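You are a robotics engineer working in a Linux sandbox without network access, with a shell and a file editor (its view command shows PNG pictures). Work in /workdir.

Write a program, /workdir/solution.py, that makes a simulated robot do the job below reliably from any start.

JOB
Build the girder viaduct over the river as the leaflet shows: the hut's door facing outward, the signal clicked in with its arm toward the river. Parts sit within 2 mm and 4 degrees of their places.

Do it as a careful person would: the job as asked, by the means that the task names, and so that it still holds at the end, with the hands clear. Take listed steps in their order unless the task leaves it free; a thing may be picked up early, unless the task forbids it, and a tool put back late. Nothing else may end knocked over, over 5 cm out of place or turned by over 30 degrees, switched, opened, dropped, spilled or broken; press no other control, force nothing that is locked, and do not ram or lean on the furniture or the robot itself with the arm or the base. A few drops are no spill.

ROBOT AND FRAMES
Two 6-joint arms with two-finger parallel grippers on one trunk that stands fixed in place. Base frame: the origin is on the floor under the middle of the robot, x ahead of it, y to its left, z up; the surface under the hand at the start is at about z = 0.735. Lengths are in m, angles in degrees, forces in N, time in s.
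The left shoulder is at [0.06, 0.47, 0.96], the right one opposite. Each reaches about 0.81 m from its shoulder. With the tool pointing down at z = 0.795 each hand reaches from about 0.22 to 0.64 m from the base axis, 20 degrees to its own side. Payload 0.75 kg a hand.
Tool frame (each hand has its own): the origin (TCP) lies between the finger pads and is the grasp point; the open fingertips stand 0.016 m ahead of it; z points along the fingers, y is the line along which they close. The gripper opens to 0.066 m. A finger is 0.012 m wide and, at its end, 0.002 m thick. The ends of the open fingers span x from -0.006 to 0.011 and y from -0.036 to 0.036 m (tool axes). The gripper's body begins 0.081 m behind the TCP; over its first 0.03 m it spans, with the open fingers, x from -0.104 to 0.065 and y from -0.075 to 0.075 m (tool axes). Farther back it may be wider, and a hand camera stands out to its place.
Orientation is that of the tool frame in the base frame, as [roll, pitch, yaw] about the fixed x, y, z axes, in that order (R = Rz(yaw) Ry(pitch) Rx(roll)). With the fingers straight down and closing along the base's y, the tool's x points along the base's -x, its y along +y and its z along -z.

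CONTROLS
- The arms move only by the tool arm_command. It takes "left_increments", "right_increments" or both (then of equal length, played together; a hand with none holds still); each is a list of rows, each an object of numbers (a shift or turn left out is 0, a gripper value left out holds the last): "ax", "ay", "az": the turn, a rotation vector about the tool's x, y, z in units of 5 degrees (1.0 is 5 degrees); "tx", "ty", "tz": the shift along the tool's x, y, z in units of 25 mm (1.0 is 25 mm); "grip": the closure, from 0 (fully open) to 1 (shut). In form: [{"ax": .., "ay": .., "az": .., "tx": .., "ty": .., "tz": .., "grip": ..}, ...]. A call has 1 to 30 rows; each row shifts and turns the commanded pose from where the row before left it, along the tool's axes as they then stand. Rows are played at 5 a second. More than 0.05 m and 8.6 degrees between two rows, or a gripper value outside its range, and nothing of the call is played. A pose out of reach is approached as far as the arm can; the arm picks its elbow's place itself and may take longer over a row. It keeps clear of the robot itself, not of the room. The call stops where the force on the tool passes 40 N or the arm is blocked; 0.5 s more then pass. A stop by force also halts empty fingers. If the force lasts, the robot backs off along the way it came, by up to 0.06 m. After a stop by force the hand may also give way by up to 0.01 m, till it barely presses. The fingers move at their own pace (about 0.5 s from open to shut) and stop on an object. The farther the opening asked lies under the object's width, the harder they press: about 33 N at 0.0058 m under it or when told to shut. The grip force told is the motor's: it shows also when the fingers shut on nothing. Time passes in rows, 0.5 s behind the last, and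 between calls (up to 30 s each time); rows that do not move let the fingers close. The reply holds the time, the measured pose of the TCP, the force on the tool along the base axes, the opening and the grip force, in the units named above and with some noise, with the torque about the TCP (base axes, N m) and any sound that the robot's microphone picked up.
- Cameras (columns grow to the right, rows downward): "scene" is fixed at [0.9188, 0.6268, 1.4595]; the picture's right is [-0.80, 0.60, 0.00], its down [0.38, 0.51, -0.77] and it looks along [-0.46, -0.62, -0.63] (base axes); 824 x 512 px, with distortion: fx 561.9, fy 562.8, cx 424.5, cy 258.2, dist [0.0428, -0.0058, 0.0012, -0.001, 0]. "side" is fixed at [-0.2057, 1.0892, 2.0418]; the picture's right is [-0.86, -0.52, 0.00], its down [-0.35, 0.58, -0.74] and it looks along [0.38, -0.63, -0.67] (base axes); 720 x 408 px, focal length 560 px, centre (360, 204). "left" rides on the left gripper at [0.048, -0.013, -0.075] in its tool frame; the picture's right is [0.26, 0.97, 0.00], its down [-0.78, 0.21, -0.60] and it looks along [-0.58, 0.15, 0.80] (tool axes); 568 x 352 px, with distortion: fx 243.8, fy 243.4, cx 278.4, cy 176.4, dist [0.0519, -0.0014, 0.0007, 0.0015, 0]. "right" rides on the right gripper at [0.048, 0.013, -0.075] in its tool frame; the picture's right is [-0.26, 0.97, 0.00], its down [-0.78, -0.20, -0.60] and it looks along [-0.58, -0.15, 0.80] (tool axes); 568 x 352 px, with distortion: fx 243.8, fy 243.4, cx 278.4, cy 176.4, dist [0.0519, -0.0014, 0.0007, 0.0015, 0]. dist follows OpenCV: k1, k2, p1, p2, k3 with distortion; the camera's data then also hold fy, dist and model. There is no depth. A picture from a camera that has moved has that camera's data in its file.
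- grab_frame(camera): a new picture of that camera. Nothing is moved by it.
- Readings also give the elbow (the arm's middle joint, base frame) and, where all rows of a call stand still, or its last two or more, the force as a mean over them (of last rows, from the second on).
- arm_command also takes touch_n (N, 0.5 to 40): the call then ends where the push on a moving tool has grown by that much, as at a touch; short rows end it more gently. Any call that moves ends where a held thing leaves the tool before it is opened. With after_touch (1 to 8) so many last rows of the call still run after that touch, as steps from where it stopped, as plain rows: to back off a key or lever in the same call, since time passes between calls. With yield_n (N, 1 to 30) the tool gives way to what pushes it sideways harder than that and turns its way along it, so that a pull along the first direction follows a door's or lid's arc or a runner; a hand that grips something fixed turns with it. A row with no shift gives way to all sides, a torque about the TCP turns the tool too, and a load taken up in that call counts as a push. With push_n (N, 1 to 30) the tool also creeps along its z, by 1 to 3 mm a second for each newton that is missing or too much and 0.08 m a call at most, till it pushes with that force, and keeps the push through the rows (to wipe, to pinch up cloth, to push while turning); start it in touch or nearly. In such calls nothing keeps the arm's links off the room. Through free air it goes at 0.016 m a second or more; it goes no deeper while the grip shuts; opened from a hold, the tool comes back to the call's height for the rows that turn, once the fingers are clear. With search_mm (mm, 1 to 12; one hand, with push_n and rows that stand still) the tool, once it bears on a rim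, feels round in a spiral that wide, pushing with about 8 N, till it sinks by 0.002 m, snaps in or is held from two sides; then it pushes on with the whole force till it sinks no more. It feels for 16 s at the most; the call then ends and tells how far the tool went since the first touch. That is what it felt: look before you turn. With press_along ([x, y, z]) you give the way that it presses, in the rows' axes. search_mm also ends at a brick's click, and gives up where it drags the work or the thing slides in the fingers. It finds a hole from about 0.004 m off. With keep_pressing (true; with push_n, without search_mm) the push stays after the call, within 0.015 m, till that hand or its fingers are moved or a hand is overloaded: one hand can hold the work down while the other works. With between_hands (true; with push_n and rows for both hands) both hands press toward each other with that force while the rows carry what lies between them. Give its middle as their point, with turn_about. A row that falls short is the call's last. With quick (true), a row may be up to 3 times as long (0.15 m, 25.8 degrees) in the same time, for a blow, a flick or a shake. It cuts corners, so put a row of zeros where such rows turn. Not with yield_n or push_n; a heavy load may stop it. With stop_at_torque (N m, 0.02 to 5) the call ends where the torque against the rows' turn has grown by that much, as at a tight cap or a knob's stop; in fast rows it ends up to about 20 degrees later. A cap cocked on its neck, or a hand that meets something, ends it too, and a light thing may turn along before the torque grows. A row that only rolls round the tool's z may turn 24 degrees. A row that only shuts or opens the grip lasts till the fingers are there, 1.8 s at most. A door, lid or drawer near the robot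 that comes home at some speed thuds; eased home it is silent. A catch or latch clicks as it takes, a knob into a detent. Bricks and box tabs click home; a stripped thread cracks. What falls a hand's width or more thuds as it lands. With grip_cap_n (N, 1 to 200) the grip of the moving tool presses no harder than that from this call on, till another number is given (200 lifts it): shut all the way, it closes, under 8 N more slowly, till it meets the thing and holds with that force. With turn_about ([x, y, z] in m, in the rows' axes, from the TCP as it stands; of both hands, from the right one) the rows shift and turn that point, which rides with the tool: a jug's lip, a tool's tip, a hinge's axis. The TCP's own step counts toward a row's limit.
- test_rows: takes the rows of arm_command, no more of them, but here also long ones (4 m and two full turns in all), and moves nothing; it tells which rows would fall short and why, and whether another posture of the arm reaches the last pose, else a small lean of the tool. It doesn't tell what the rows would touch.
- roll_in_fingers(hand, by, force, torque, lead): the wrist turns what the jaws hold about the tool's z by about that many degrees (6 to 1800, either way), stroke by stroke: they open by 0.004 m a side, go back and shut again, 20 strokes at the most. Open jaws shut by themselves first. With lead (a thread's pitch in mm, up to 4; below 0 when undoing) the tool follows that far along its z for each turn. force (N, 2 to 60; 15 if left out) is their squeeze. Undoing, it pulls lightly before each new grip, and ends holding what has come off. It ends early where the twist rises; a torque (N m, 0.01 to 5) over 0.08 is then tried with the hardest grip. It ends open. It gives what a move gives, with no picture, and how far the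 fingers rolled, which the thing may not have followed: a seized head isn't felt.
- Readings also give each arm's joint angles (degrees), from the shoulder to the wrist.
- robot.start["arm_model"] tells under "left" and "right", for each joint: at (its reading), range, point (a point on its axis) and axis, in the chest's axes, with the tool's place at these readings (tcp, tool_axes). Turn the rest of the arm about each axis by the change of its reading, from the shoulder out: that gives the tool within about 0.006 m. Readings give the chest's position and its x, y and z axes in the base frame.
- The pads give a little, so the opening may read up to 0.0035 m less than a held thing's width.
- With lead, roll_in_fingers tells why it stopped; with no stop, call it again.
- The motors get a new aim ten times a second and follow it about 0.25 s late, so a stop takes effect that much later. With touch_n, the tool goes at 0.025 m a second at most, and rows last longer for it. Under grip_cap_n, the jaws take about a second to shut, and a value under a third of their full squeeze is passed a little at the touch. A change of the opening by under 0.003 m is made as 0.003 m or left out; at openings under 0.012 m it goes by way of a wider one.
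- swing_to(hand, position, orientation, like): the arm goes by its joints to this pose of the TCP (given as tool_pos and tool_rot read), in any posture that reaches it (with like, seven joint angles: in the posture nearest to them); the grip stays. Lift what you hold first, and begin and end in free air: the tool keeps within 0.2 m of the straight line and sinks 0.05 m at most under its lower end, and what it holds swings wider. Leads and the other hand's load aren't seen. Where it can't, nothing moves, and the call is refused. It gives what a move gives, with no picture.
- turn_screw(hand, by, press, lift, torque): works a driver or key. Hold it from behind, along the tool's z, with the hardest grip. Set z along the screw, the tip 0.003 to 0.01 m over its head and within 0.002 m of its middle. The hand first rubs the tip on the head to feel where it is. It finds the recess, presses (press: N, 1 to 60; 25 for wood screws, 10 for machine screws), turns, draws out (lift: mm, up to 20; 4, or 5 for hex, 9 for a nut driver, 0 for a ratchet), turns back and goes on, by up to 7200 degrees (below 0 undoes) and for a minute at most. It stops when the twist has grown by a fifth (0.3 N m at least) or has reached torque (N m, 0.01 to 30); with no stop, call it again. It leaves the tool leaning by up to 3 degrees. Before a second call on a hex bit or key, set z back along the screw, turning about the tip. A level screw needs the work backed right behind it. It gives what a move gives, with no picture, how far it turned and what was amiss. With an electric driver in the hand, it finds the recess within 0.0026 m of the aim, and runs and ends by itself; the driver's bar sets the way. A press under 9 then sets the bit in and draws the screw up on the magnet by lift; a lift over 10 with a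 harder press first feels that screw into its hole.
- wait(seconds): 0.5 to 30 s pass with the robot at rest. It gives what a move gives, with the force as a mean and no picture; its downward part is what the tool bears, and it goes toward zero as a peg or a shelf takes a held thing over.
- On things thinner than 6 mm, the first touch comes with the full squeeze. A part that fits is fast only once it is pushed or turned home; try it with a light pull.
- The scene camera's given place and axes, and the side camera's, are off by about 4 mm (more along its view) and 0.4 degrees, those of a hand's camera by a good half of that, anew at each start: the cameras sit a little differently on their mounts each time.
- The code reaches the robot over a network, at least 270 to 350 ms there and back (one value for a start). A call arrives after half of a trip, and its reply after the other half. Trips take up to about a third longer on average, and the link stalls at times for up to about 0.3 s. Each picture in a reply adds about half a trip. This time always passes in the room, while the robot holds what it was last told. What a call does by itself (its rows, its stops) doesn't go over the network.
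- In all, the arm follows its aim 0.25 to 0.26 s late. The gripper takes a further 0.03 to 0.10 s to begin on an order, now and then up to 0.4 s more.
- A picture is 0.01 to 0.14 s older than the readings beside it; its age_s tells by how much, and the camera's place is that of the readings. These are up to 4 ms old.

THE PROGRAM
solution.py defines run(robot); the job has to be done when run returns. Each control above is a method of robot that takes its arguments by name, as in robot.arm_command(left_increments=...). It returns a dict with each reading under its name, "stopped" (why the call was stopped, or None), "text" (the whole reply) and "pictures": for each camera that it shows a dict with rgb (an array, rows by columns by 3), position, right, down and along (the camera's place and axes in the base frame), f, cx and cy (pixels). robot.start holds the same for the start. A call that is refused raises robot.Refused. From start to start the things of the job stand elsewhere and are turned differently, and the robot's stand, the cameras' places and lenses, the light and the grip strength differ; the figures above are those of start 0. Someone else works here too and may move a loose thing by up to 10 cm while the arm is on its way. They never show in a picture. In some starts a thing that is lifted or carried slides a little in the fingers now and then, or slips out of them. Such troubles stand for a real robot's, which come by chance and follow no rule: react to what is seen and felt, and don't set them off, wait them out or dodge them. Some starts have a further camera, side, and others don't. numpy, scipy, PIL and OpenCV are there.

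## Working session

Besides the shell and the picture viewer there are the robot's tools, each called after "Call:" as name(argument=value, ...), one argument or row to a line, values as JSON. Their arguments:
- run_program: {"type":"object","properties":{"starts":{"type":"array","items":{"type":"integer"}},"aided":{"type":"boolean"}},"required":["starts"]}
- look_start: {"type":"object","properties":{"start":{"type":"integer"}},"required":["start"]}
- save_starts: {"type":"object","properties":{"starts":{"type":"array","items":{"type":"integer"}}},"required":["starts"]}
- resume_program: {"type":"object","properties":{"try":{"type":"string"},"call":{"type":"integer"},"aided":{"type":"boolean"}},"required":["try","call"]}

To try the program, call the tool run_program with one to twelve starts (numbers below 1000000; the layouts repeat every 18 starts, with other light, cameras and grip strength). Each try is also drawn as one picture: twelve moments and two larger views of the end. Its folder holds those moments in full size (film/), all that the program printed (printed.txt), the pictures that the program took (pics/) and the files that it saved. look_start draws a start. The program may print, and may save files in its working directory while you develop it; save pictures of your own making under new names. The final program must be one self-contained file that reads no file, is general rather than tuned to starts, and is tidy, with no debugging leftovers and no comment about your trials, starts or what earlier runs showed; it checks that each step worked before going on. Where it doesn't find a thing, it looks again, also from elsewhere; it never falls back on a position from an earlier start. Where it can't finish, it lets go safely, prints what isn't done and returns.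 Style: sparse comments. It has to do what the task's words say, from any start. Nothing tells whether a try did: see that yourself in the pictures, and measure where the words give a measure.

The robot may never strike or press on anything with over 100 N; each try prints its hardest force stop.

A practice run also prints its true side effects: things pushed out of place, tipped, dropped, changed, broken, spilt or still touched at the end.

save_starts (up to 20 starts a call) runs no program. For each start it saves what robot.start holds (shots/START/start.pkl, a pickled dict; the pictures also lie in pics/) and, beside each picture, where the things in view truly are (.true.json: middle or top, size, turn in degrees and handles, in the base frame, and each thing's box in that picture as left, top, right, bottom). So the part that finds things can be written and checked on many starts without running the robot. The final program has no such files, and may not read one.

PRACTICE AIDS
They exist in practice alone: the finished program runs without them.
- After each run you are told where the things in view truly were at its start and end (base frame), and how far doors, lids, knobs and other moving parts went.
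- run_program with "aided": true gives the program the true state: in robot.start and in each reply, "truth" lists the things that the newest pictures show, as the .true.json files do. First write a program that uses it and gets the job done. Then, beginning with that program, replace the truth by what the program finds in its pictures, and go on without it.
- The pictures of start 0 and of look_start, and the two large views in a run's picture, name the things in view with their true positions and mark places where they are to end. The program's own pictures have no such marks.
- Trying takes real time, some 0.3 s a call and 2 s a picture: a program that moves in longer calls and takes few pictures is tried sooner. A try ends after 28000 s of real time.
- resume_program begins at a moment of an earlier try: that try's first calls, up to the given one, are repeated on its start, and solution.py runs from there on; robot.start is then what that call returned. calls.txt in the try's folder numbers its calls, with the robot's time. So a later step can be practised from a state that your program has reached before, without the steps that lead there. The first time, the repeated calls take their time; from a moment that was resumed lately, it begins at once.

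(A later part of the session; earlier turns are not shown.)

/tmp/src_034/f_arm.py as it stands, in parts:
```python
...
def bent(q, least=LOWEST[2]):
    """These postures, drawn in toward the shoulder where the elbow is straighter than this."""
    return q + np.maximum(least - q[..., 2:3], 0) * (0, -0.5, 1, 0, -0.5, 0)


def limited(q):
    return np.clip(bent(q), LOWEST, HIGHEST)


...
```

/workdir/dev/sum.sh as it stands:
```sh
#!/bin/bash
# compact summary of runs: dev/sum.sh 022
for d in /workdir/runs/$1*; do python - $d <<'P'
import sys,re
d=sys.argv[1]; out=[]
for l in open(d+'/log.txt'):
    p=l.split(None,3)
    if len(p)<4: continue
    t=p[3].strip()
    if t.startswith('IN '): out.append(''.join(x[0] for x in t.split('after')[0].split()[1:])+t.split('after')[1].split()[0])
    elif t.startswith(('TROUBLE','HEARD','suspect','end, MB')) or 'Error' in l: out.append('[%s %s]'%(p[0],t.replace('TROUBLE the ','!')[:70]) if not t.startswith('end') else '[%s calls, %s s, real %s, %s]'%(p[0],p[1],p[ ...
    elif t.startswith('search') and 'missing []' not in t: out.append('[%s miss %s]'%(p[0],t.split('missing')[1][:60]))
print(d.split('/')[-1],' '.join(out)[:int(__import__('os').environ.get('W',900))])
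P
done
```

Call:
run_program(
  starts=[39,44,46,49,50,51,52,53,56],
)

```text
start 39: the program ran to its end; ended at 1560 s after 711 calls; force stops 0; side effects: none; picture: runs/034_start39/film.png
truly, at the start (base frame, m): tall pier middle [0.329, 0.278, 0.78], turned 91.0 degrees; low pier middle [0.57, 0.278, 0.772], turned -45.0 degrees; abutment middle [0.629, -0.258, 0.78], turned -151.0 degrees; abutment middle [0.533, -0.299, 0.78], turned -111.0 degrees; long girder middle [0.345, 0.05, 0.757], turned -90.0 degrees; short girder middle [0.308, 0.187, 0.757], turned -116.0 degrees; short girder middle [0.345, -0.09, 0.757], turned -90.0 degrees; long girder middle [0.596, 0.174, 0.757], turned 90.0 degrees; short girder middle [0.363, 0.315, 0.757], turned -176.0 degrees; short girder middle [0.393, -0.09, 0.757], turned -90.0 degrees; long track deck middle [0.438, 0.466, 0.746], turned 161.0 degrees; short track deck middle [0.39, -0.211, 0.75], turned -153.0 degrees; short track deck middle [0.361, -0.321, 0.75], turned 14.0 degrees; brick hut middle [0.304, 0.109, 0.765], turned 0.0 degrees; semaphore signal middle [0.44, 0.298, 0.798], turned -90.0 degrees; river scene middle [0.505, 0.05, 0.766], turned -90.0 degrees
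truly, at the end (base frame, m): tall pier middle [0.504, 0.111, 0.784], turned -90.0 degrees; low pier middle [0.504, -0.013, 0.792], turned -90.0 degrees; abutment middle [0.504, -0.109, 0.81], turned -90.0 degrees; abutment middle [0.505, 0.208, 0.81], turned 90.0 degrees; long girder middle [0.491, 0.049, 0.827], turned -90.0 degrees; short girder middle [0.491, 0.157, 0.827], turned 90.0 degrees; short girder middle [0.518, -0.058, 0.827], turned 90.0 degrees; long girder middle [0.519, 0.05, 0.827], turned 90.0 degrees; short girder middle [0.518, 0.157, 0.827], turned 90.0 degrees; short girder middle [0.49, -0.058, 0.827], turned 90.0 degrees; long track deck middle [0.505, 0.049, 0.84], turned -90.0 degrees; short track deck middle [0.504, -0.058, 0.84], turned -90.0 degrees; short track deck middle [0.505, 0.157, 0.84], turned -90.0 degrees; brick hut middle [0.458, 0.208, 0.795], turned -90.0 degrees; semaphore signal middle [0.457, -0.101, 0.828], turned -90.0 degrees; green club t-shirt middle [0.433, -0.48, 0.765], its own corners (two of the hem, then the upper outer ends) [[0.356, -0.459, 0.737], [0.422, -0.509, 0.74], [0.421, -0.566, 0.736], [0.378, -0.391, 0.736]], the middle of its top edge [0.532, -0.505, 0.744], 18% lying open
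Trying again: the low pier slipped out of the left hand
The viaduct is built.

start 44: the program ran to its end; ended at 1723 s after 759 calls; force stops 0; side effects: none; picture: runs/034_start44/film.png
truly, at the start (base frame, m): tall pier middle [0.475, 0.296, 0.78], turned -113.0 degrees; low pier middle [0.576, 0.294, 0.772], turned -16.0 degrees; abutment middle [0.585, -0.3, 0.78], turned -103.0 degrees; abutment middle [0.366, -0.407, 0.78], turned 82.0 degrees; long girder middle [0.295, -0.05, 0.757], turned -90.0 degrees; short girder middle [0.295, 0.09, 0.757], turned -90.0 degrees; short girder middle [0.295, -0.19, 0.757], turned -90.0 degrees; long girder middle [0.343, -0.05, 0.757], turned -90.0 degrees; short girder middle [0.348, 0.198, 0.757], turned -93.0 degrees; short girder middle [0.343, -0.19, 0.757], turned -90.0 degrees; long track deck middle [0.266, 0.294, 0.75], turned -91.0 degrees; short track deck middle [0.322, -0.297, 0.75], turned 83.0 degrees; short track deck middle [0.54, -0.412, 0.75], turned 81.0 degrees; brick hut middle [0.385, 0.308, 0.765], turned 132.0 degrees; semaphore signal middle [0.39, 0.198, 0.798], turned -90.0 degrees; river scene middle [0.455, -0.05, 0.766], turned -90.0 degrees
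truly, at the end (base frame, m): tall pier middle [0.455, 0.012, 0.784], turned 90.0 degrees; low pier middle [0.454, -0.112, 0.792], turned -90.0 degrees; abutment middle [0.454, -0.209, 0.81], turned -90.0 degrees; abutment middle [0.455, 0.108, 0.81], turned 90.0 degrees; long girder middle [0.468, -0.05, 0.827], turned 90.0 degrees; short girder middle [0.441, 0.056, 0.827], turned -90.0 degrees; short girder middle [0.468, -0.158, 0.827], turned -90.0 degrees; long girder middle [0.44, -0.05, 0.827], turned -90.0 degrees; short girder middle [0.469, 0.056, 0.827], turned 90.0 degrees; short girder middle [0.44, -0.158, 0.827], turned 90.0 degrees; long track deck middle [0.455, -0.051, 0.84], turned 90.0 degrees; short track deck middle [0.454, 0.055, 0.84], turned -90.0 degrees; short track deck middle [0.454, -0.158, 0.84], turned -90.0 degrees; brick hut middle [0.408, 0.107, 0.795], turned -90.0 degrees; semaphore signal middle [0.407, -0.201, 0.828], turned -90.0 degrees; green club t-shirt middle [0.383, -0.58, 0.765], its own corners (two of the hem, then the upper outer ends) [[0.306, -0.559, 0.737], [0.372, -0.609, 0.74], [0.371, -0.666, 0.736], [0.328, -0.491, 0.736]], the middle of its top edge [0.482, -0.605, 0.744], 18% lying open
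Trying again: the low pier slipped out of the left hand
The viaduct is built.

start 46: the program ran to its end; ended at 1702 s after 776 calls; force stops 0; side effects: none; picture: runs/034_start46/film.png
truly, at the start (base frame, m): tall pier middle [0.661, 0.246, 0.78], turned 79.0 degrees; low pier middle [0.581, 0.415, 0.748], turned 148.0 degrees; abutment middle [0.585, -0.24, 0.78], turned 90.0 degrees; abutment middle [0.375, -0.36, 0.78], turned -104.0 degrees; long girder middle [0.395, 0.0, 0.757], turned -90.0 degrees; short girder middle [0.395, 0.14, 0.757], turned -90.0 degrees; short girder middle [0.396, -0.214, 0.757], turned 148.0 degrees; long girder middle [0.443, 0.0, 0.757], turned -90.0 degrees; short girder middle [0.572, 0.257, 0.757], turned -89.0 degrees; short girder middle [0.343, -0.124, 0.748], turned 90.0 degrees; long track deck middle [0.425, 0.295, 0.75], turned -96.0 degrees; short track deck middle [0.482, -0.372, 0.75], turned -172.0 degrees; short track deck middle [0.606, -0.349, 0.75], turned -41.0 degrees; brick hut middle [0.498, 0.369, 0.765], turned 33.0 degrees; semaphore signal middle [0.49, 0.248, 0.798], turned -90.0 degrees; river scene middle [0.555, 0.0, 0.766], turned -90.0 degrees
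truly, at the end (base frame, m): tall pier middle [0.555, 0.061, 0.784], turned 90.0 degrees; low pier middle [0.554, -0.063, 0.792], turned -90.0 degrees; abutment middle [0.554, -0.159, 0.81], turned -90.0 degrees; abutment middle [0.555, 0.158, 0.81], turned 90.0 degrees; long girder middle [0.54, -0.001, 0.827], turned -90.0 degrees; short girder middle [0.541, 0.106, 0.827], turned 90.0 degrees; short girder middle [0.568, -0.108, 0.827], turned -90.0 degrees; long girder middle [0.568, 0.0, 0.827], turned -90.0 degrees; short girder middle [0.569, 0.106, 0.827], turned -90.0 degrees; short girder middle [0.54, -0.108, 0.827], turned -90.0 degrees; long track deck middle [0.554, -0.001, 0.84], turned -90.0 degrees; short track deck middle [0.555, 0.106, 0.84], turned 90.0 degrees; short track deck middle [0.554, -0.108, 0.84], turned 90.0 degrees; brick hut middle [0.508, 0.157, 0.795], turned -90.0 degrees; semaphore signal middle [0.507, -0.151, 0.828], turned -90.0 degrees; green club t-shirt middle [0.483, -0.53, 0.765], its own corners (two of the hem, then the upper outer ends) [[0.406, -0.509, 0.737], [0.472, -0.559, 0.74], [0.471, -0.616, 0.736], [0.428, -0.441, 0.736]], the middle of its top edge [0.582, -0.555, 0.744], 18% lying open
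Trying again: the long deck has moved
The viaduct is built.

start 49: the program ran to its end; ended at 1595 s after 716 calls; force stops 0; side effects: none; picture: runs/034_start49/film.png
truly, at the start (base frame, m): tall pier middle [0.45, 0.381, 0.78], turned -179.0 degrees; low pier middle [0.518, 0.374, 0.772], turned 61.0 degrees; abutment middle [0.535, -0.19, 0.78], turned 90.0 degrees; abutment middle [0.614, -0.324, 0.78], turned 166.0 degrees; long girder middle [0.345, 0.05, 0.757], turned -90.0 degrees; short girder middle [0.447, 0.476, 0.748], turned -53.0 degrees; short girder middle [0.345, -0.09, 0.757], turned -90.0 degrees; long girder middle [0.415, 0.063, 0.757], turned 99.0 degrees; short girder middle [0.311, 0.208, 0.757], turned 119.0 degrees; short girder middle [0.393, -0.09, 0.757], turned -90.0 degrees; long track deck middle [0.355, 0.33, 0.75], turned -90.0 degrees; short track deck middle [0.522, -0.301, 0.75], turned 174.0 degrees; short track deck middle [0.386, -0.236, 0.75], turned 133.0 degrees; brick hut middle [0.595, 0.333, 0.765], turned -89.0 degrees; semaphore signal middle [0.44, 0.298, 0.798], turned -90.0 degrees; green club t-shirt middle [0.433, -0.48, 0.765], its own corners (two of the hem, then the upper outer ends) [[0.356, -0.459, 0.737], [0.422, -0.509, 0.74], [0.421, -0.566, 0.736], [0.378, -0.391, 0.736]], the middle of its top edge [0.532, -0.505, 0.744], 18% lying open
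truly, at the end (base frame, m): tall pier middle [0.505, 0.112, 0.784], turned 90.0 degrees; low pier middle [0.505, -0.012, 0.792], turned 90.0 degrees; abutment middle [0.505, 0.208, 0.81], turned 90.0 degrees; abutment middle [0.504, -0.109, 0.81], turned -90.0 degrees; long girder middle [0.519, 0.049, 0.827], turned -90.0 degrees; short girder middle [0.519, 0.156, 0.827], turned 90.0 degrees; short girder middle [0.518, -0.057, 0.827], turned 90.0 degrees; long girder middle [0.491, 0.05, 0.827], turned 90.0 degrees; short girder middle [0.491, 0.157, 0.827], turned -90.0 degrees; short girder middle [0.491, -0.057, 0.827], turned -90.0 degrees; long track deck middle [0.504, 0.049, 0.84], turned -90.0 degrees; short track deck middle [0.505, -0.057, 0.84], turned 90.0 degrees; short track deck middle [0.505, 0.156, 0.84], turned -91.0 degrees; brick hut middle [0.458, 0.207, 0.795], turned -90.0 degrees; semaphore signal middle [0.457, -0.101, 0.828], turned -90.0 degrees; green club t-shirt middle [0.433, -0.48, 0.765], its own corners (two of the hem, then the upper outer ends) [[0.356, -0.459, 0.737], [0.422, -0.509, 0.74], [0.421, -0.566, 0.736], [0.378, -0.391, 0.736]], the middle of its top edge [0.532, -0.505, 0.744], 18% lying open
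Trying again: the short girder has turned in the fingers
The viaduct is built.

start 50: the program ran to its end; ended at 1639 s after 753 calls; force stops 0; side effects: none; picture: runs/034_start50/film.png
truly, at the start (base frame, m): tall pier middle [0.385, 0.393, 0.78], turned -59.0 degrees; low pier middle [0.648, 0.442, 0.772], turned -171.0 degrees; abutment middle [0.585, -0.09, 0.78], turned 90.0 degrees; abutment middle [0.49, -0.187, 0.78], turned -83.0 degrees; long girder middle [0.363, 0.22, 0.757], turned 80.0 degrees; short girder middle [0.488, 0.528, 0.757], turned -81.0 degrees; short girder middle [0.374, 0.015, 0.757], turned -92.0 degrees; long girder middle [0.636, 0.289, 0.757], turned 92.0 degrees; short girder middle [0.443, 0.29, 0.757], turned -90.0 degrees; short girder middle [0.443, 0.01, 0.757], turned -90.0 degrees; long track deck middle [0.374, 0.51, 0.75], turned 75.0 degrees; short track deck middle [0.397, -0.187, 0.75], turned 139.0 degrees; short track deck middle [0.656, -0.177, 0.75], turned 77.0 degrees; brick hut middle [0.625, 0.506, 0.765], turned -161.0 degrees; semaphore signal middle [0.49, 0.398, 0.798], turned -90.0 degrees; river scene middle [0.555, 0.15, 0.766], turned -90.0 degrees
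truly, at the end (base frame, m): tall pier middle [0.555, 0.212, 0.784], turned 90.0 degrees; low pier middle [0.555, 0.088, 0.792], turned -90.0 degrees; abutment middle [0.555, 0.308, 0.81], turned 90.0 degrees; abutment middle [0.554, -0.008, 0.81], turned -90.0 degrees; long girder middle [0.569, 0.15, 0.827], turned -90.0 degrees; short girder middle [0.569, 0.257, 0.827], turned -90.0 degrees; short girder middle [0.541, 0.043, 0.827], turned -90.0 degrees; long girder middle [0.541, 0.15, 0.827], turned 90.0 degrees; short girder middle [0.541, 0.257, 0.827], turned -90.0 degrees; short girder middle [0.568, 0.043, 0.827], turned -90.0 degrees; long track deck middle [0.554, 0.15, 0.84], turned 90.0 degrees; short track deck middle [0.555, 0.257, 0.84], turned -90.0 degrees; short track deck middle [0.554, 0.043, 0.84], turned 90.0 degrees; brick hut middle [0.508, 0.308, 0.795], turned -90.0 degrees; semaphore signal middle [0.508, 0.0, 0.828], turned -90.0 degrees; green club t-shirt middle [0.483, -0.38, 0.765], its own corners (two of the hem, then the upper outer ends) [[0.406, -0.359, 0.737], [0.472, -0.409, 0.74], [0.471, -0.466, 0.736], [0.428, -0.291, 0.736]], the middle of its top edge [0.582, -0.405, 0.744], 18% lying open
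The viaduct is built.

start 51: the program ran to its end; ended at 1826 s after 772 calls; force stops 0; side effects: none; picture: runs/034_start51/film.png
truly, at the start (base frame, m): tall pier middle [0.481, 0.389, 0.748], turned 125.0 degrees; low pier middle [0.395, 0.383, 0.763], turned 169.0 degrees; abutment middle [0.568, -0.28, 0.78], turned 54.0 degrees; abutment middle [0.477, -0.296, 0.78], turned 115.0 degrees; long girder middle [0.595, -0.048, 0.757], turned -96.0 degrees; short girder middle [0.605, 0.238, 0.757], turned 77.0 degrees; short girder middle [0.421, -0.178, 0.757], turned 91.0 degrees; long girder middle [0.393, -0.05, 0.757], turned -90.0 degrees; short girder middle [0.444, 0.292, 0.757], turned 172.0 degrees; short girder middle [0.618, -0.395, 0.757], turned 17.0 degrees; long track deck middle [0.347, 0.179, 0.75], turned -178.0 degrees; short track deck middle [0.35, -0.325, 0.75], turned -90.0 degrees; short track deck middle [0.441, -0.403, 0.75], turned -134.0 degrees; brick hut middle [0.543, 0.186, 0.765], turned -84.0 degrees; semaphore signal middle [0.44, 0.198, 0.798], turned -90.0 degrees; river scene middle [0.505, -0.05, 0.766], turned -90.0 degrees
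truly, at the end (base frame, m): tall pier middle [0.504, 0.012, 0.784], turned -90.0 degrees; low pier middle [0.504, -0.112, 0.792], turned 90.0 degrees; abutment middle [0.504, -0.208, 0.81], turned -90.0 degrees; abutment middle [0.504, 0.108, 0.81], turned 90.0 degrees; long girder middle [0.49, -0.05, 0.827], turned -90.0 degrees; short girder middle [0.49, 0.058, 0.827], turned 90.0 degrees; short girder middle [0.49, -0.158, 0.827], turned -90.0 degrees; long girder middle [0.518, -0.05, 0.827], turned -90.0 degrees; short girder middle [0.518, 0.057, 0.827], turned -90.0 degrees; short girder middle [0.518, -0.158, 0.827], turned 90.0 degrees; long track deck middle [0.505, -0.049, 0.84], turned 90.0 degrees; short track deck middle [0.503, 0.057, 0.84], turned 90.0 degrees; short track deck middle [0.504, -0.157, 0.84], turned 90.0 degrees; brick hut middle [0.458, 0.108, 0.795], turned -90.0 degrees; semaphore signal middle [0.457, -0.201, 0.828], turned -90.0 degrees; green club t-shirt middle [0.433, -0.58, 0.765], its own corners (two of the hem, then the upper outer ends) [[0.356, -0.559, 0.737], [0.422, -0.609, 0.74], [0.421, -0.666, 0.736], [0.378, -0.491, 0.736]], the middle of its top edge [0.532, -0.605, 0.744], 18% lying open
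Trying again: the tall pier is not where it was
The viaduct is built.

start 52: the program ran to its end; ended at 1634 s after 750 calls; force stops 0; side effects: none; picture: runs/034_start52/film.png
truly, at the start (base frame, m): tall pier middle [0.506, 0.201, 0.78], turned 157.0 degrees; low pier middle [0.617, 0.249, 0.772], turned -107.0 degrees; abutment middle [0.517, -0.281, 0.78], turned 66.0 degrees; abutment middle [0.373, -0.429, 0.78], turned 160.0 degrees; long girder middle [0.345, -0.05, 0.757], turned -90.0 degrees; short girder middle [0.382, 0.181, 0.757], turned 145.0 degrees; short girder middle [0.346, -0.27, 0.757], turned 19.0 degrees; long girder middle [0.393, -0.05, 0.757], turned -90.0 degrees; short girder middle [0.393, 0.09, 0.757], turned -90.0 degrees; short girder middle [0.31, -0.149, 0.757], turned -90.0 degrees; long track deck middle [0.528, 0.335, 0.749], turned 175.0 degrees; short track deck middle [0.574, -0.427, 0.75], turned -169.0 degrees; short track deck middle [0.354, -0.332, 0.75], turned -6.0 degrees; brick hut middle [0.36, 0.297, 0.765], turned -64.0 degrees; semaphore signal middle [0.44, 0.198, 0.798], turned -90.0 degrees; river scene middle [0.505, -0.05, 0.766], turned -90.0 degrees
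truly, at the end (base frame, m): tall pier middle [0.504, 0.012, 0.784], turned -90.0 degrees; low pier middle [0.504, -0.112, 0.792], turned 90.0 degrees; abutment middle [0.505, -0.208, 0.81], turned -90.0 degrees; abutment middle [0.505, 0.108, 0.81], turned 90.0 degrees; long girder middle [0.518, -0.051, 0.827], turned -90.0 degrees; short girder middle [0.519, 0.057, 0.827], turned 90.0 degrees; short girder middle [0.518, -0.157, 0.827], turned -90.0 degrees; long girder middle [0.49, -0.05, 0.827], turned -90.0 degrees; short girder middle [0.491, 0.057, 0.827], turned 90.0 degrees; short girder middle [0.49, -0.157, 0.827], turned -90.0 degrees; long track deck middle [0.504, -0.05, 0.84], turned 90.0 degrees; short track deck middle [0.505, -0.157, 0.84], turned -90.0 degrees; short track deck middle [0.504, 0.057, 0.84], turned -90.0 degrees; brick hut middle [0.458, 0.108, 0.795], turned -90.0 degrees; semaphore signal middle [0.457, -0.201, 0.828], turned -90.0 degrees; green club t-shirt middle [0.433, -0.58, 0.765], its own corners (two of the hem, then the upper outer ends) [[0.356, -0.559, 0.737], [0.422, -0.609, 0.74], [0.421, -0.666, 0.736], [0.378, -0.491, 0.736]], the middle of its top edge [0.532, -0.605, 0.744], 18% lying open
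Trying again: the long deck is not where it was
The viaduct is built.

start 53: the program ran to its end; ended at 1602 s after 715 calls; force stops 0; side effects: none; picture: runs/034_start53/film.png
truly, at the start (base frame, m): tall pier middle [0.518, 0.38, 0.78], turned -115.0 degrees; low pier middle [0.476, 0.477, 0.748], turned -100.0 degrees; abutment middle [0.676, -0.231, 0.78], turned 110.0 degrees; abutment middle [0.59, -0.313, 0.78], turned -62.0 degrees; long girder middle [0.395, 0.05, 0.757], turned -90.0 degrees; short girder middle [0.358, 0.347, 0.757], turned -84.0 degrees; short girder middle [0.395, -0.09, 0.757], turned -90.0 degrees; long girder middle [0.557, 0.331, 0.757], turned 0.0 degrees; short girder middle [0.414, 0.275, 0.757], turned 45.0 degrees; short girder middle [0.355, -0.087, 0.757], turned 75.0 degrees; long track deck middle [0.604, 0.455, 0.747], turned 72.0 degrees; short track deck middle [0.38, -0.221, 0.75], turned -79.0 degrees; short track deck middle [0.485, -0.225, 0.75], turned -90.0 degrees; brick hut middle [0.592, 0.269, 0.765], turned 49.0 degrees; semaphore signal middle [0.49, 0.298, 0.798], turned -90.0 degrees; river scene middle [0.555, 0.05, 0.766], turned -90.0 degrees
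truly, at the end (base frame, m): tall pier middle [0.555, 0.112, 0.784], turned 90.0 degrees; low pier middle [0.555, -0.012, 0.792], turned 90.0 degrees; abutment middle [0.555, -0.108, 0.81], turned -90.0 degrees; abutment middle [0.555, 0.208, 0.81], turned 90.0 degrees; long girder middle [0.568, 0.05, 0.827], turned -90.0 degrees; short girder middle [0.569, 0.157, 0.827], turned -91.0 degrees; short girder middle [0.569, -0.057, 0.827], turned -90.0 degrees; long girder middle [0.541, 0.05, 0.827], turned 90.0 degrees; short girder middle [0.541, 0.157, 0.827], turned -90.0 degrees; short girder middle [0.541, -0.058, 0.827], turned -90.0 degrees; long track deck middle [0.554, 0.051, 0.84], turned -90.0 degrees; short track deck middle [0.554, 0.157, 0.84], turned 90.0 degrees; short track deck middle [0.555, -0.058, 0.84], turned -90.0 degrees; brick hut middle [0.508, 0.208, 0.795], turned -90.0 degrees; semaphore signal middle [0.508, -0.101, 0.828], turned -91.0 degrees; green club t-shirt middle [0.483, -0.48, 0.765], its own corners (two of the hem, then the upper outer ends) [[0.406, -0.459, 0.737], [0.472, -0.509, 0.74], [0.471, -0.566, 0.736], [0.428, -0.391, 0.736]], the middle of its top edge [0.582, -0.505, 0.744], 18% lying open
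The viaduct is built.

start 56: the program ran to its end; ended at 1810 s after 803 calls; force stops 0; side effects: none; picture: runs/034_start56/film.png
truly, at the start (base frame, m): tall pier middle [0.621, 0.412, 0.78], turned 108.0 degrees; low pier middle [0.674, 0.322, 0.772], turned 39.0 degrees; abutment middle [0.485, -0.172, 0.78], turned 89.0 degrees; abutment middle [0.618, -0.315, 0.78], turned 34.0 degrees; long girder middle [0.395, 0.05, 0.757], turned -90.0 degrees; short girder middle [0.472, 0.163, 0.757], turned -88.0 degrees; short girder middle [0.395, -0.09, 0.757], turned -90.0 degrees; long girder middle [0.351, 0.068, 0.757], turned 81.0 degrees; short girder middle [0.398, 0.357, 0.757], turned 11.0 degrees; short girder middle [0.443, -0.09, 0.757], turned -90.0 degrees; long track deck middle [0.48, 0.42, 0.75], turned -177.0 degrees; short track deck middle [0.4, -0.225, 0.75], turned -90.0 degrees; short track deck middle [0.518, -0.299, 0.75], turned -67.0 degrees; brick hut middle [0.369, 0.234, 0.765], turned 173.0 degrees; semaphore signal middle [0.49, 0.298, 0.798], turned -90.0 degrees; river scene middle [0.555, 0.05, 0.766], turned -90.0 degrees
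truly, at the end (base frame, m): tall pier middle [0.554, 0.111, 0.784], turned 90.0 degrees; low pier middle [0.554, -0.012, 0.792], turned 90.0 degrees; abutment middle [0.555, 0.208, 0.81], turned 90.0 degrees; abutment middle [0.554, -0.109, 0.81], turned -90.0 degrees; long girder middle [0.568, 0.05, 0.827], turned -90.0 degrees; short girder middle [0.541, 0.157, 0.827], turned 90.0 degrees; short girder middle [0.54, -0.058, 0.827], turned -90.0 degrees; long girder middle [0.541, 0.05, 0.827], turned 90.0 degrees; short girder middle [0.569, 0.157, 0.827], turned -91.0 degrees; short girder middle [0.568, -0.058, 0.827], turned -90.0 degrees; long track deck middle [0.555, 0.05, 0.84], turned -90.0 degrees; short track deck middle [0.554, 0.157, 0.84], turned 90.0 degrees; short track deck middle [0.554, -0.058, 0.84], turned 90.0 degrees; brick hut middle [0.508, 0.207, 0.795], turned -90.0 degrees; semaphore signal middle [0.507, -0.101, 0.828], turned -90.0 degrees; green club t-shirt middle [0.484, -0.48, 0.765], its own corners (two of the hem, then the upper outer ends) [[0.406, -0.459, 0.737], [0.472, -0.509, 0.74], [0.471, -0.566, 0.736], [0.428, -0.391, 0.736]], the middle of its top edge [0.582, -0.505, 0.744], 18% lying open
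Trying again: the short deck slipped out of the right hand
The viaduct is built.
```

```bash
cd /workdir; W=900 dev/sum.sh 034
ls runs/034_start44 | grep -v "^o0\|^s[0-9]" | head -20
```

```text
034_start39 [56 miss  ['hut'] []] tp1 [95 !low pier slipped out of the left hand] lp1 a3 a1 lg1 lg1 sg3 sg1 sg1 sg1 ld1 sd1 sd1 h1 [686 HEARD snap] s1 [711 calls, 1560 s, real 1803, MB 547 cpu 161.]
034_start44 [55 miss  ['abutment', 'hut'] []] [55 miss  ['abutment'] [('abutment', 0.59)]] tp3 [139 !low pier slipped out of the left hand] lp1 a1 a1 lg1 lg1 sg1 sg1 sg1 sg3 ld1 sd1 sd1 h3 [733 HEARD snap] s2 [759 calls, 1723 s, real 1975, MB 534 cpu 176.]
034_start46 [54 miss  ['low pier', 'abutment', 'short girder'] [('low pier', 0.51] tp2 lp1 a1 a3 lg1 lg3 sg1 sg1 sg4 sg1 [524 !long deck has moved] ld1 sd1 sd1 h1 [750 HEARD snap] s1 [776 calls, 1702 s, real 2015, MB 499 cpu 175.]
034_start49 [56 miss  ['short girder', 'signal'] [('signal', 0.67), ('short girde] tp2 lp2 a1 a1 lg1 lg1 sg1 sg1 sg1 [425 !short girder has turned in the fingers] sg1 [448 suspect long girder 5 0] ld1 sd1 sd1 h1 [688 HEARD snap] s4 [716 calls, 1595 s, real 2027, MB 508 cpu 169.]
034_start50 tp1 lp1 a1 a1 lg2 lg1 sg2 sg1 sg1 sg1 ld2 sd1 sd1 h1 [710 HEARD snap] s4 [717 suspect short deck 12 0] [725 suspect long deck 10 0] [753 calls, 1639 s, real 2175, MB 477 cpu 170.]
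034_start51 [53 miss  ['tall pier'] []] [57 !tall pier is not where it was] tp1 lp2 a2 a1 lg1 lg3 sg1 sg1 sg1 sg1 ld1 sd1 sd1 h4 [659 suspect short deck 11 0] [740 HEARD snap] s1 [764 suspect short deck 11 0] [772 calls, 1826 s, real 2106, MB 514 cpu 196.]
034_start52 [59 miss  ['abutment'] []] tp1 lp1 a1 a1 lg5 lg2 sg2 sg1 sg1 sg1 [510 !long deck is not where it was] ld1 sd1 sd1 h2 [718 HEARD snap] s2 [723 suspect long deck 10 1] [750 calls, 1633 s, real 1904, MB 555 cpu 170.]
034_start53 [54 miss  ['low pier', 'hut'] []] tp1 lp1 a1 a3 lg1 lg3 sg1 sg1 sg1 sg2 ld1 sd1 sd1 h1 [679 HEARD snap] s1 [703 suspect signal 14 0] [715 calls, 1602 s, real 2095, MB 536 cpu 169.]
034_start56 [53 miss  ['short girder', 'hut'] [('short girder', 0.52)]] tp3 lp3 a2 a1 lg1 lg5 sg1 sg1 sg2 [502 suspect long deck None 2] sg1 ld1 [585 !short deck slipped out of the right hand] sd1 sd1 h1 [775 HEARD snap] s1 [803 calls, 1810 s, real 2137, MB 476 cpu 184.]
calls.txt
clutter.png
film
film.png
log.txt
pics
printed.txt
recs.pkl
solution.py
tape.bin
tape.pkl
```

View /workdir/runs/034_start44/film.png

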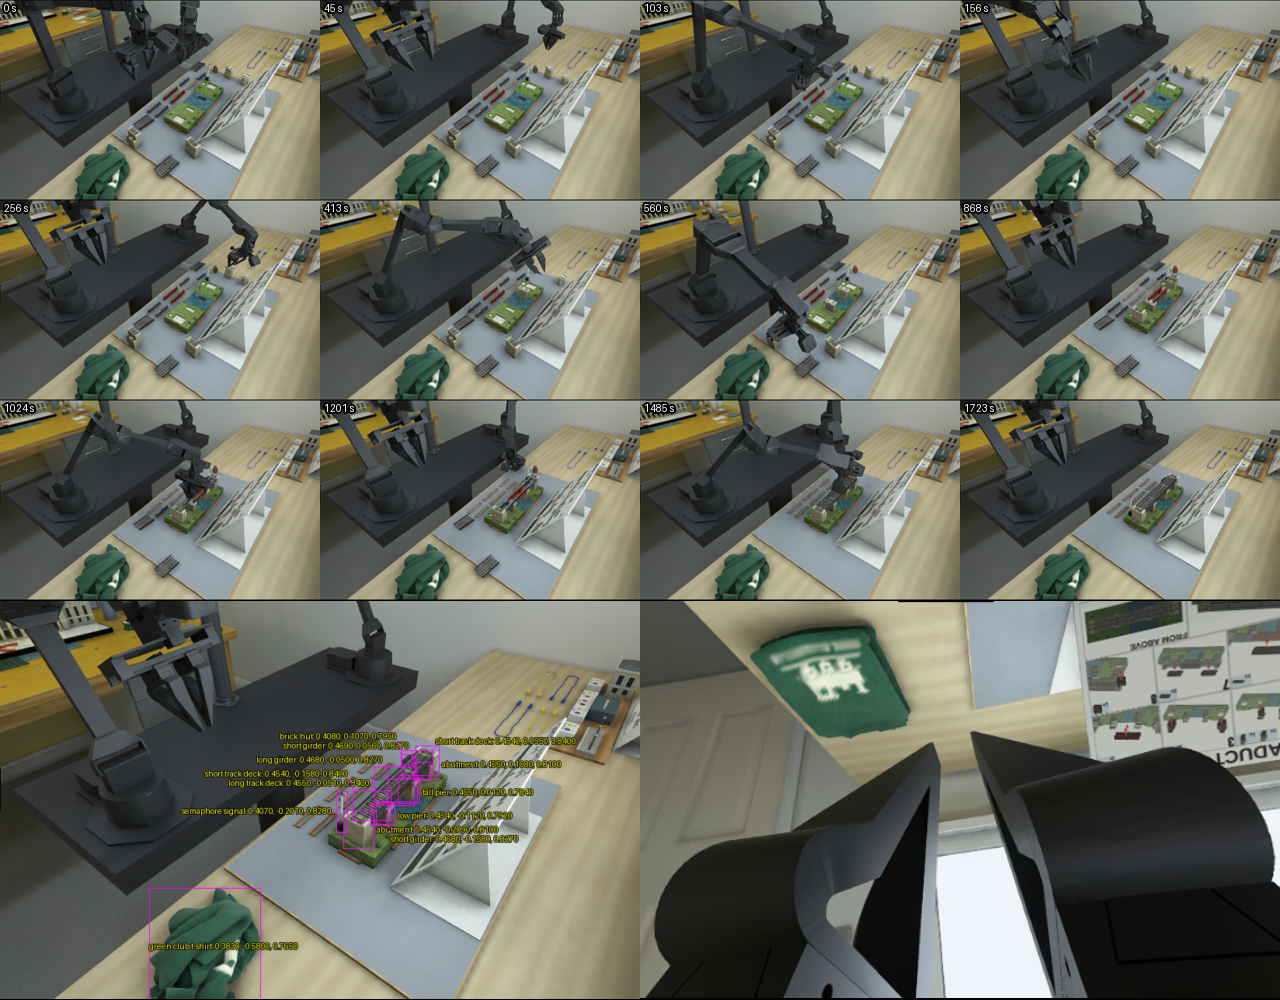

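```bash
cd /workdir && grep -h INSPECT runs/034*/log.txt | cut -c17-150; for d in runs/02[346]* runs/034*; do grep -H -B3 -A2 "slipped" $d/log.txt | grep "PLAN\|slipped\|search" | cut -c6-170 | sed 's/log.txt//'; done
```

```text
INSPECT [0.0, 0.1, 0.1, 0.1, 0.0, 0.2, 0.1, 0.1, 0.0, 0.0, 0.2, 0.5, 0.4, 0.0, 0.1] [0, 0, 0, 0, 0, 0, 0, 0, 0, 0, 0, 0, 0, 0, 0]
INSPECT [0.1, 0.1, 0.1, 0.1, 0.1, 0.2, 0.1, 0.1, 0.2, 0.2, 0.2, 0.5, 0.4, 0.1, 0.1] [0, 0, 0, 0, 0, 0, 0, 0, 0, 0, 0, 0, 0, 0, 0]
INSPECT [0.0, 0.2, 0.1, 0.1, 0.0, 0.3, 0.0, 0.0, 0.1, 0.2, 0.3, 0.4, 0.2, 0.1, 0.1] [0, 0, 0, 0, 0, 0, 0, 0, 0, 0, 0, 0, 0, 0, 0]
INSPECT [0.1, 0.1, 0.1, 0.1, 0.0, 0.2, 0.2, 0.1, 0.1, 0.0, 0.2, 0.2, 0.1, 0.1, 0.1] [0, 0, 0, 0, 0, 0, 0, 0, 0, 0, 0, 0, 0, 0, 0]
INSPECT [0.2, 0.0, 0.1, 0.1, 0.1, 0.1, 0.2, 0.2, 0.2, 0.3, 0.2, 0.3, 0.6, 0.0, 0.0] [0, 0, 0, 0, 0, 0, 0, 0, 0, 0, 0, 0, 0, 0, 0]
INSPECT [0.1, 0.0, 0.2, 0.1, 0.1, 0.0, 0.1, 0.1, 0.1, 0.1, 0.4, 0.7, 0.5, 0.2, 0.1] [0, 0, 0, 0, 0, 0, 0, 0, 0, 0, 0, 0, 0, 0, 0]
INSPECT [0.2, 0.1, 0.1, 0.1, 0.1, 0.2, 0.0, 0.2, 0.0, 0.2, 0.3, 0.2, 0.3, 0.1, 0.1] [0, 0, 0, 0, 0, 1, 0, 0, 0, 0, 0, 0, 0, 0, 0]
INSPECT [0.1, 0.1, 0.1, 0.1, 0.0, 0.3, 0.3, 0.2, 0.0, 0.0, 0.5, 0.5, 0.4, 0.1, 0.1] [0, 0, 0, 0, 0, 0, 0, 0, 0, 0, 0, 0, 0, 0, 0]
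INSPECT [0.1, 0.1, 0.2, 0.1, 0.1, 0.3, 0.1, 0.2, 0.2, 0.1, 0.3, 0.6, 0.6, 0.1, 0.1] [0, 0, 0, 0, 0, 0, 0, 0, 0, 0, 0, 0, 0, 0, 0]
024_start34/-  67   219  423 PLAN [0] tall pier  l w28 c[0, 0, 65] > lean 0 tilt 31 lee 13 gap 7 cost 0.3
024_start34/:  68   222  428 TROUBLE the tall pier slipped out of the left hand
026_start43/: 132   379  401 TROUBLE the abutment slipped out of the right hand
026_start43/- 220   591  639 PLAN [3] abutment  r w25 c[-6, 0, 56] > lean 0 tilt 1 lee 25 elb 64 gap 7 cost 0.0
026_start43/: 222   602  649 TROUBLE the abutment slipped out of the right hand
034_start39/:  95   280  276 TROUBLE the low pier slipped out of the left hand
034_start44/- 138   383  396 PLAN [1] low pier  l w27 c[0, 1, 48] > r w20 c[0, -11, 18] > lean 0 tilt 50 lee 27 elb 102 gap 7 cost 12.6
034_start44/: 139   389  401 TROUBLE the low pier slipped out of the left hand
034_start56/- 584  1262 1602 PLAN [11] short deck  r w43 c[21, 0, 5] > l w44 c[-11, 0, 6] > lean 0 tilt 30 lee 23 elb 66 gap 7 cost 12.0
034_start56/: 585  1267 1606 TROUBLE the short deck slipped out of the right hand
```

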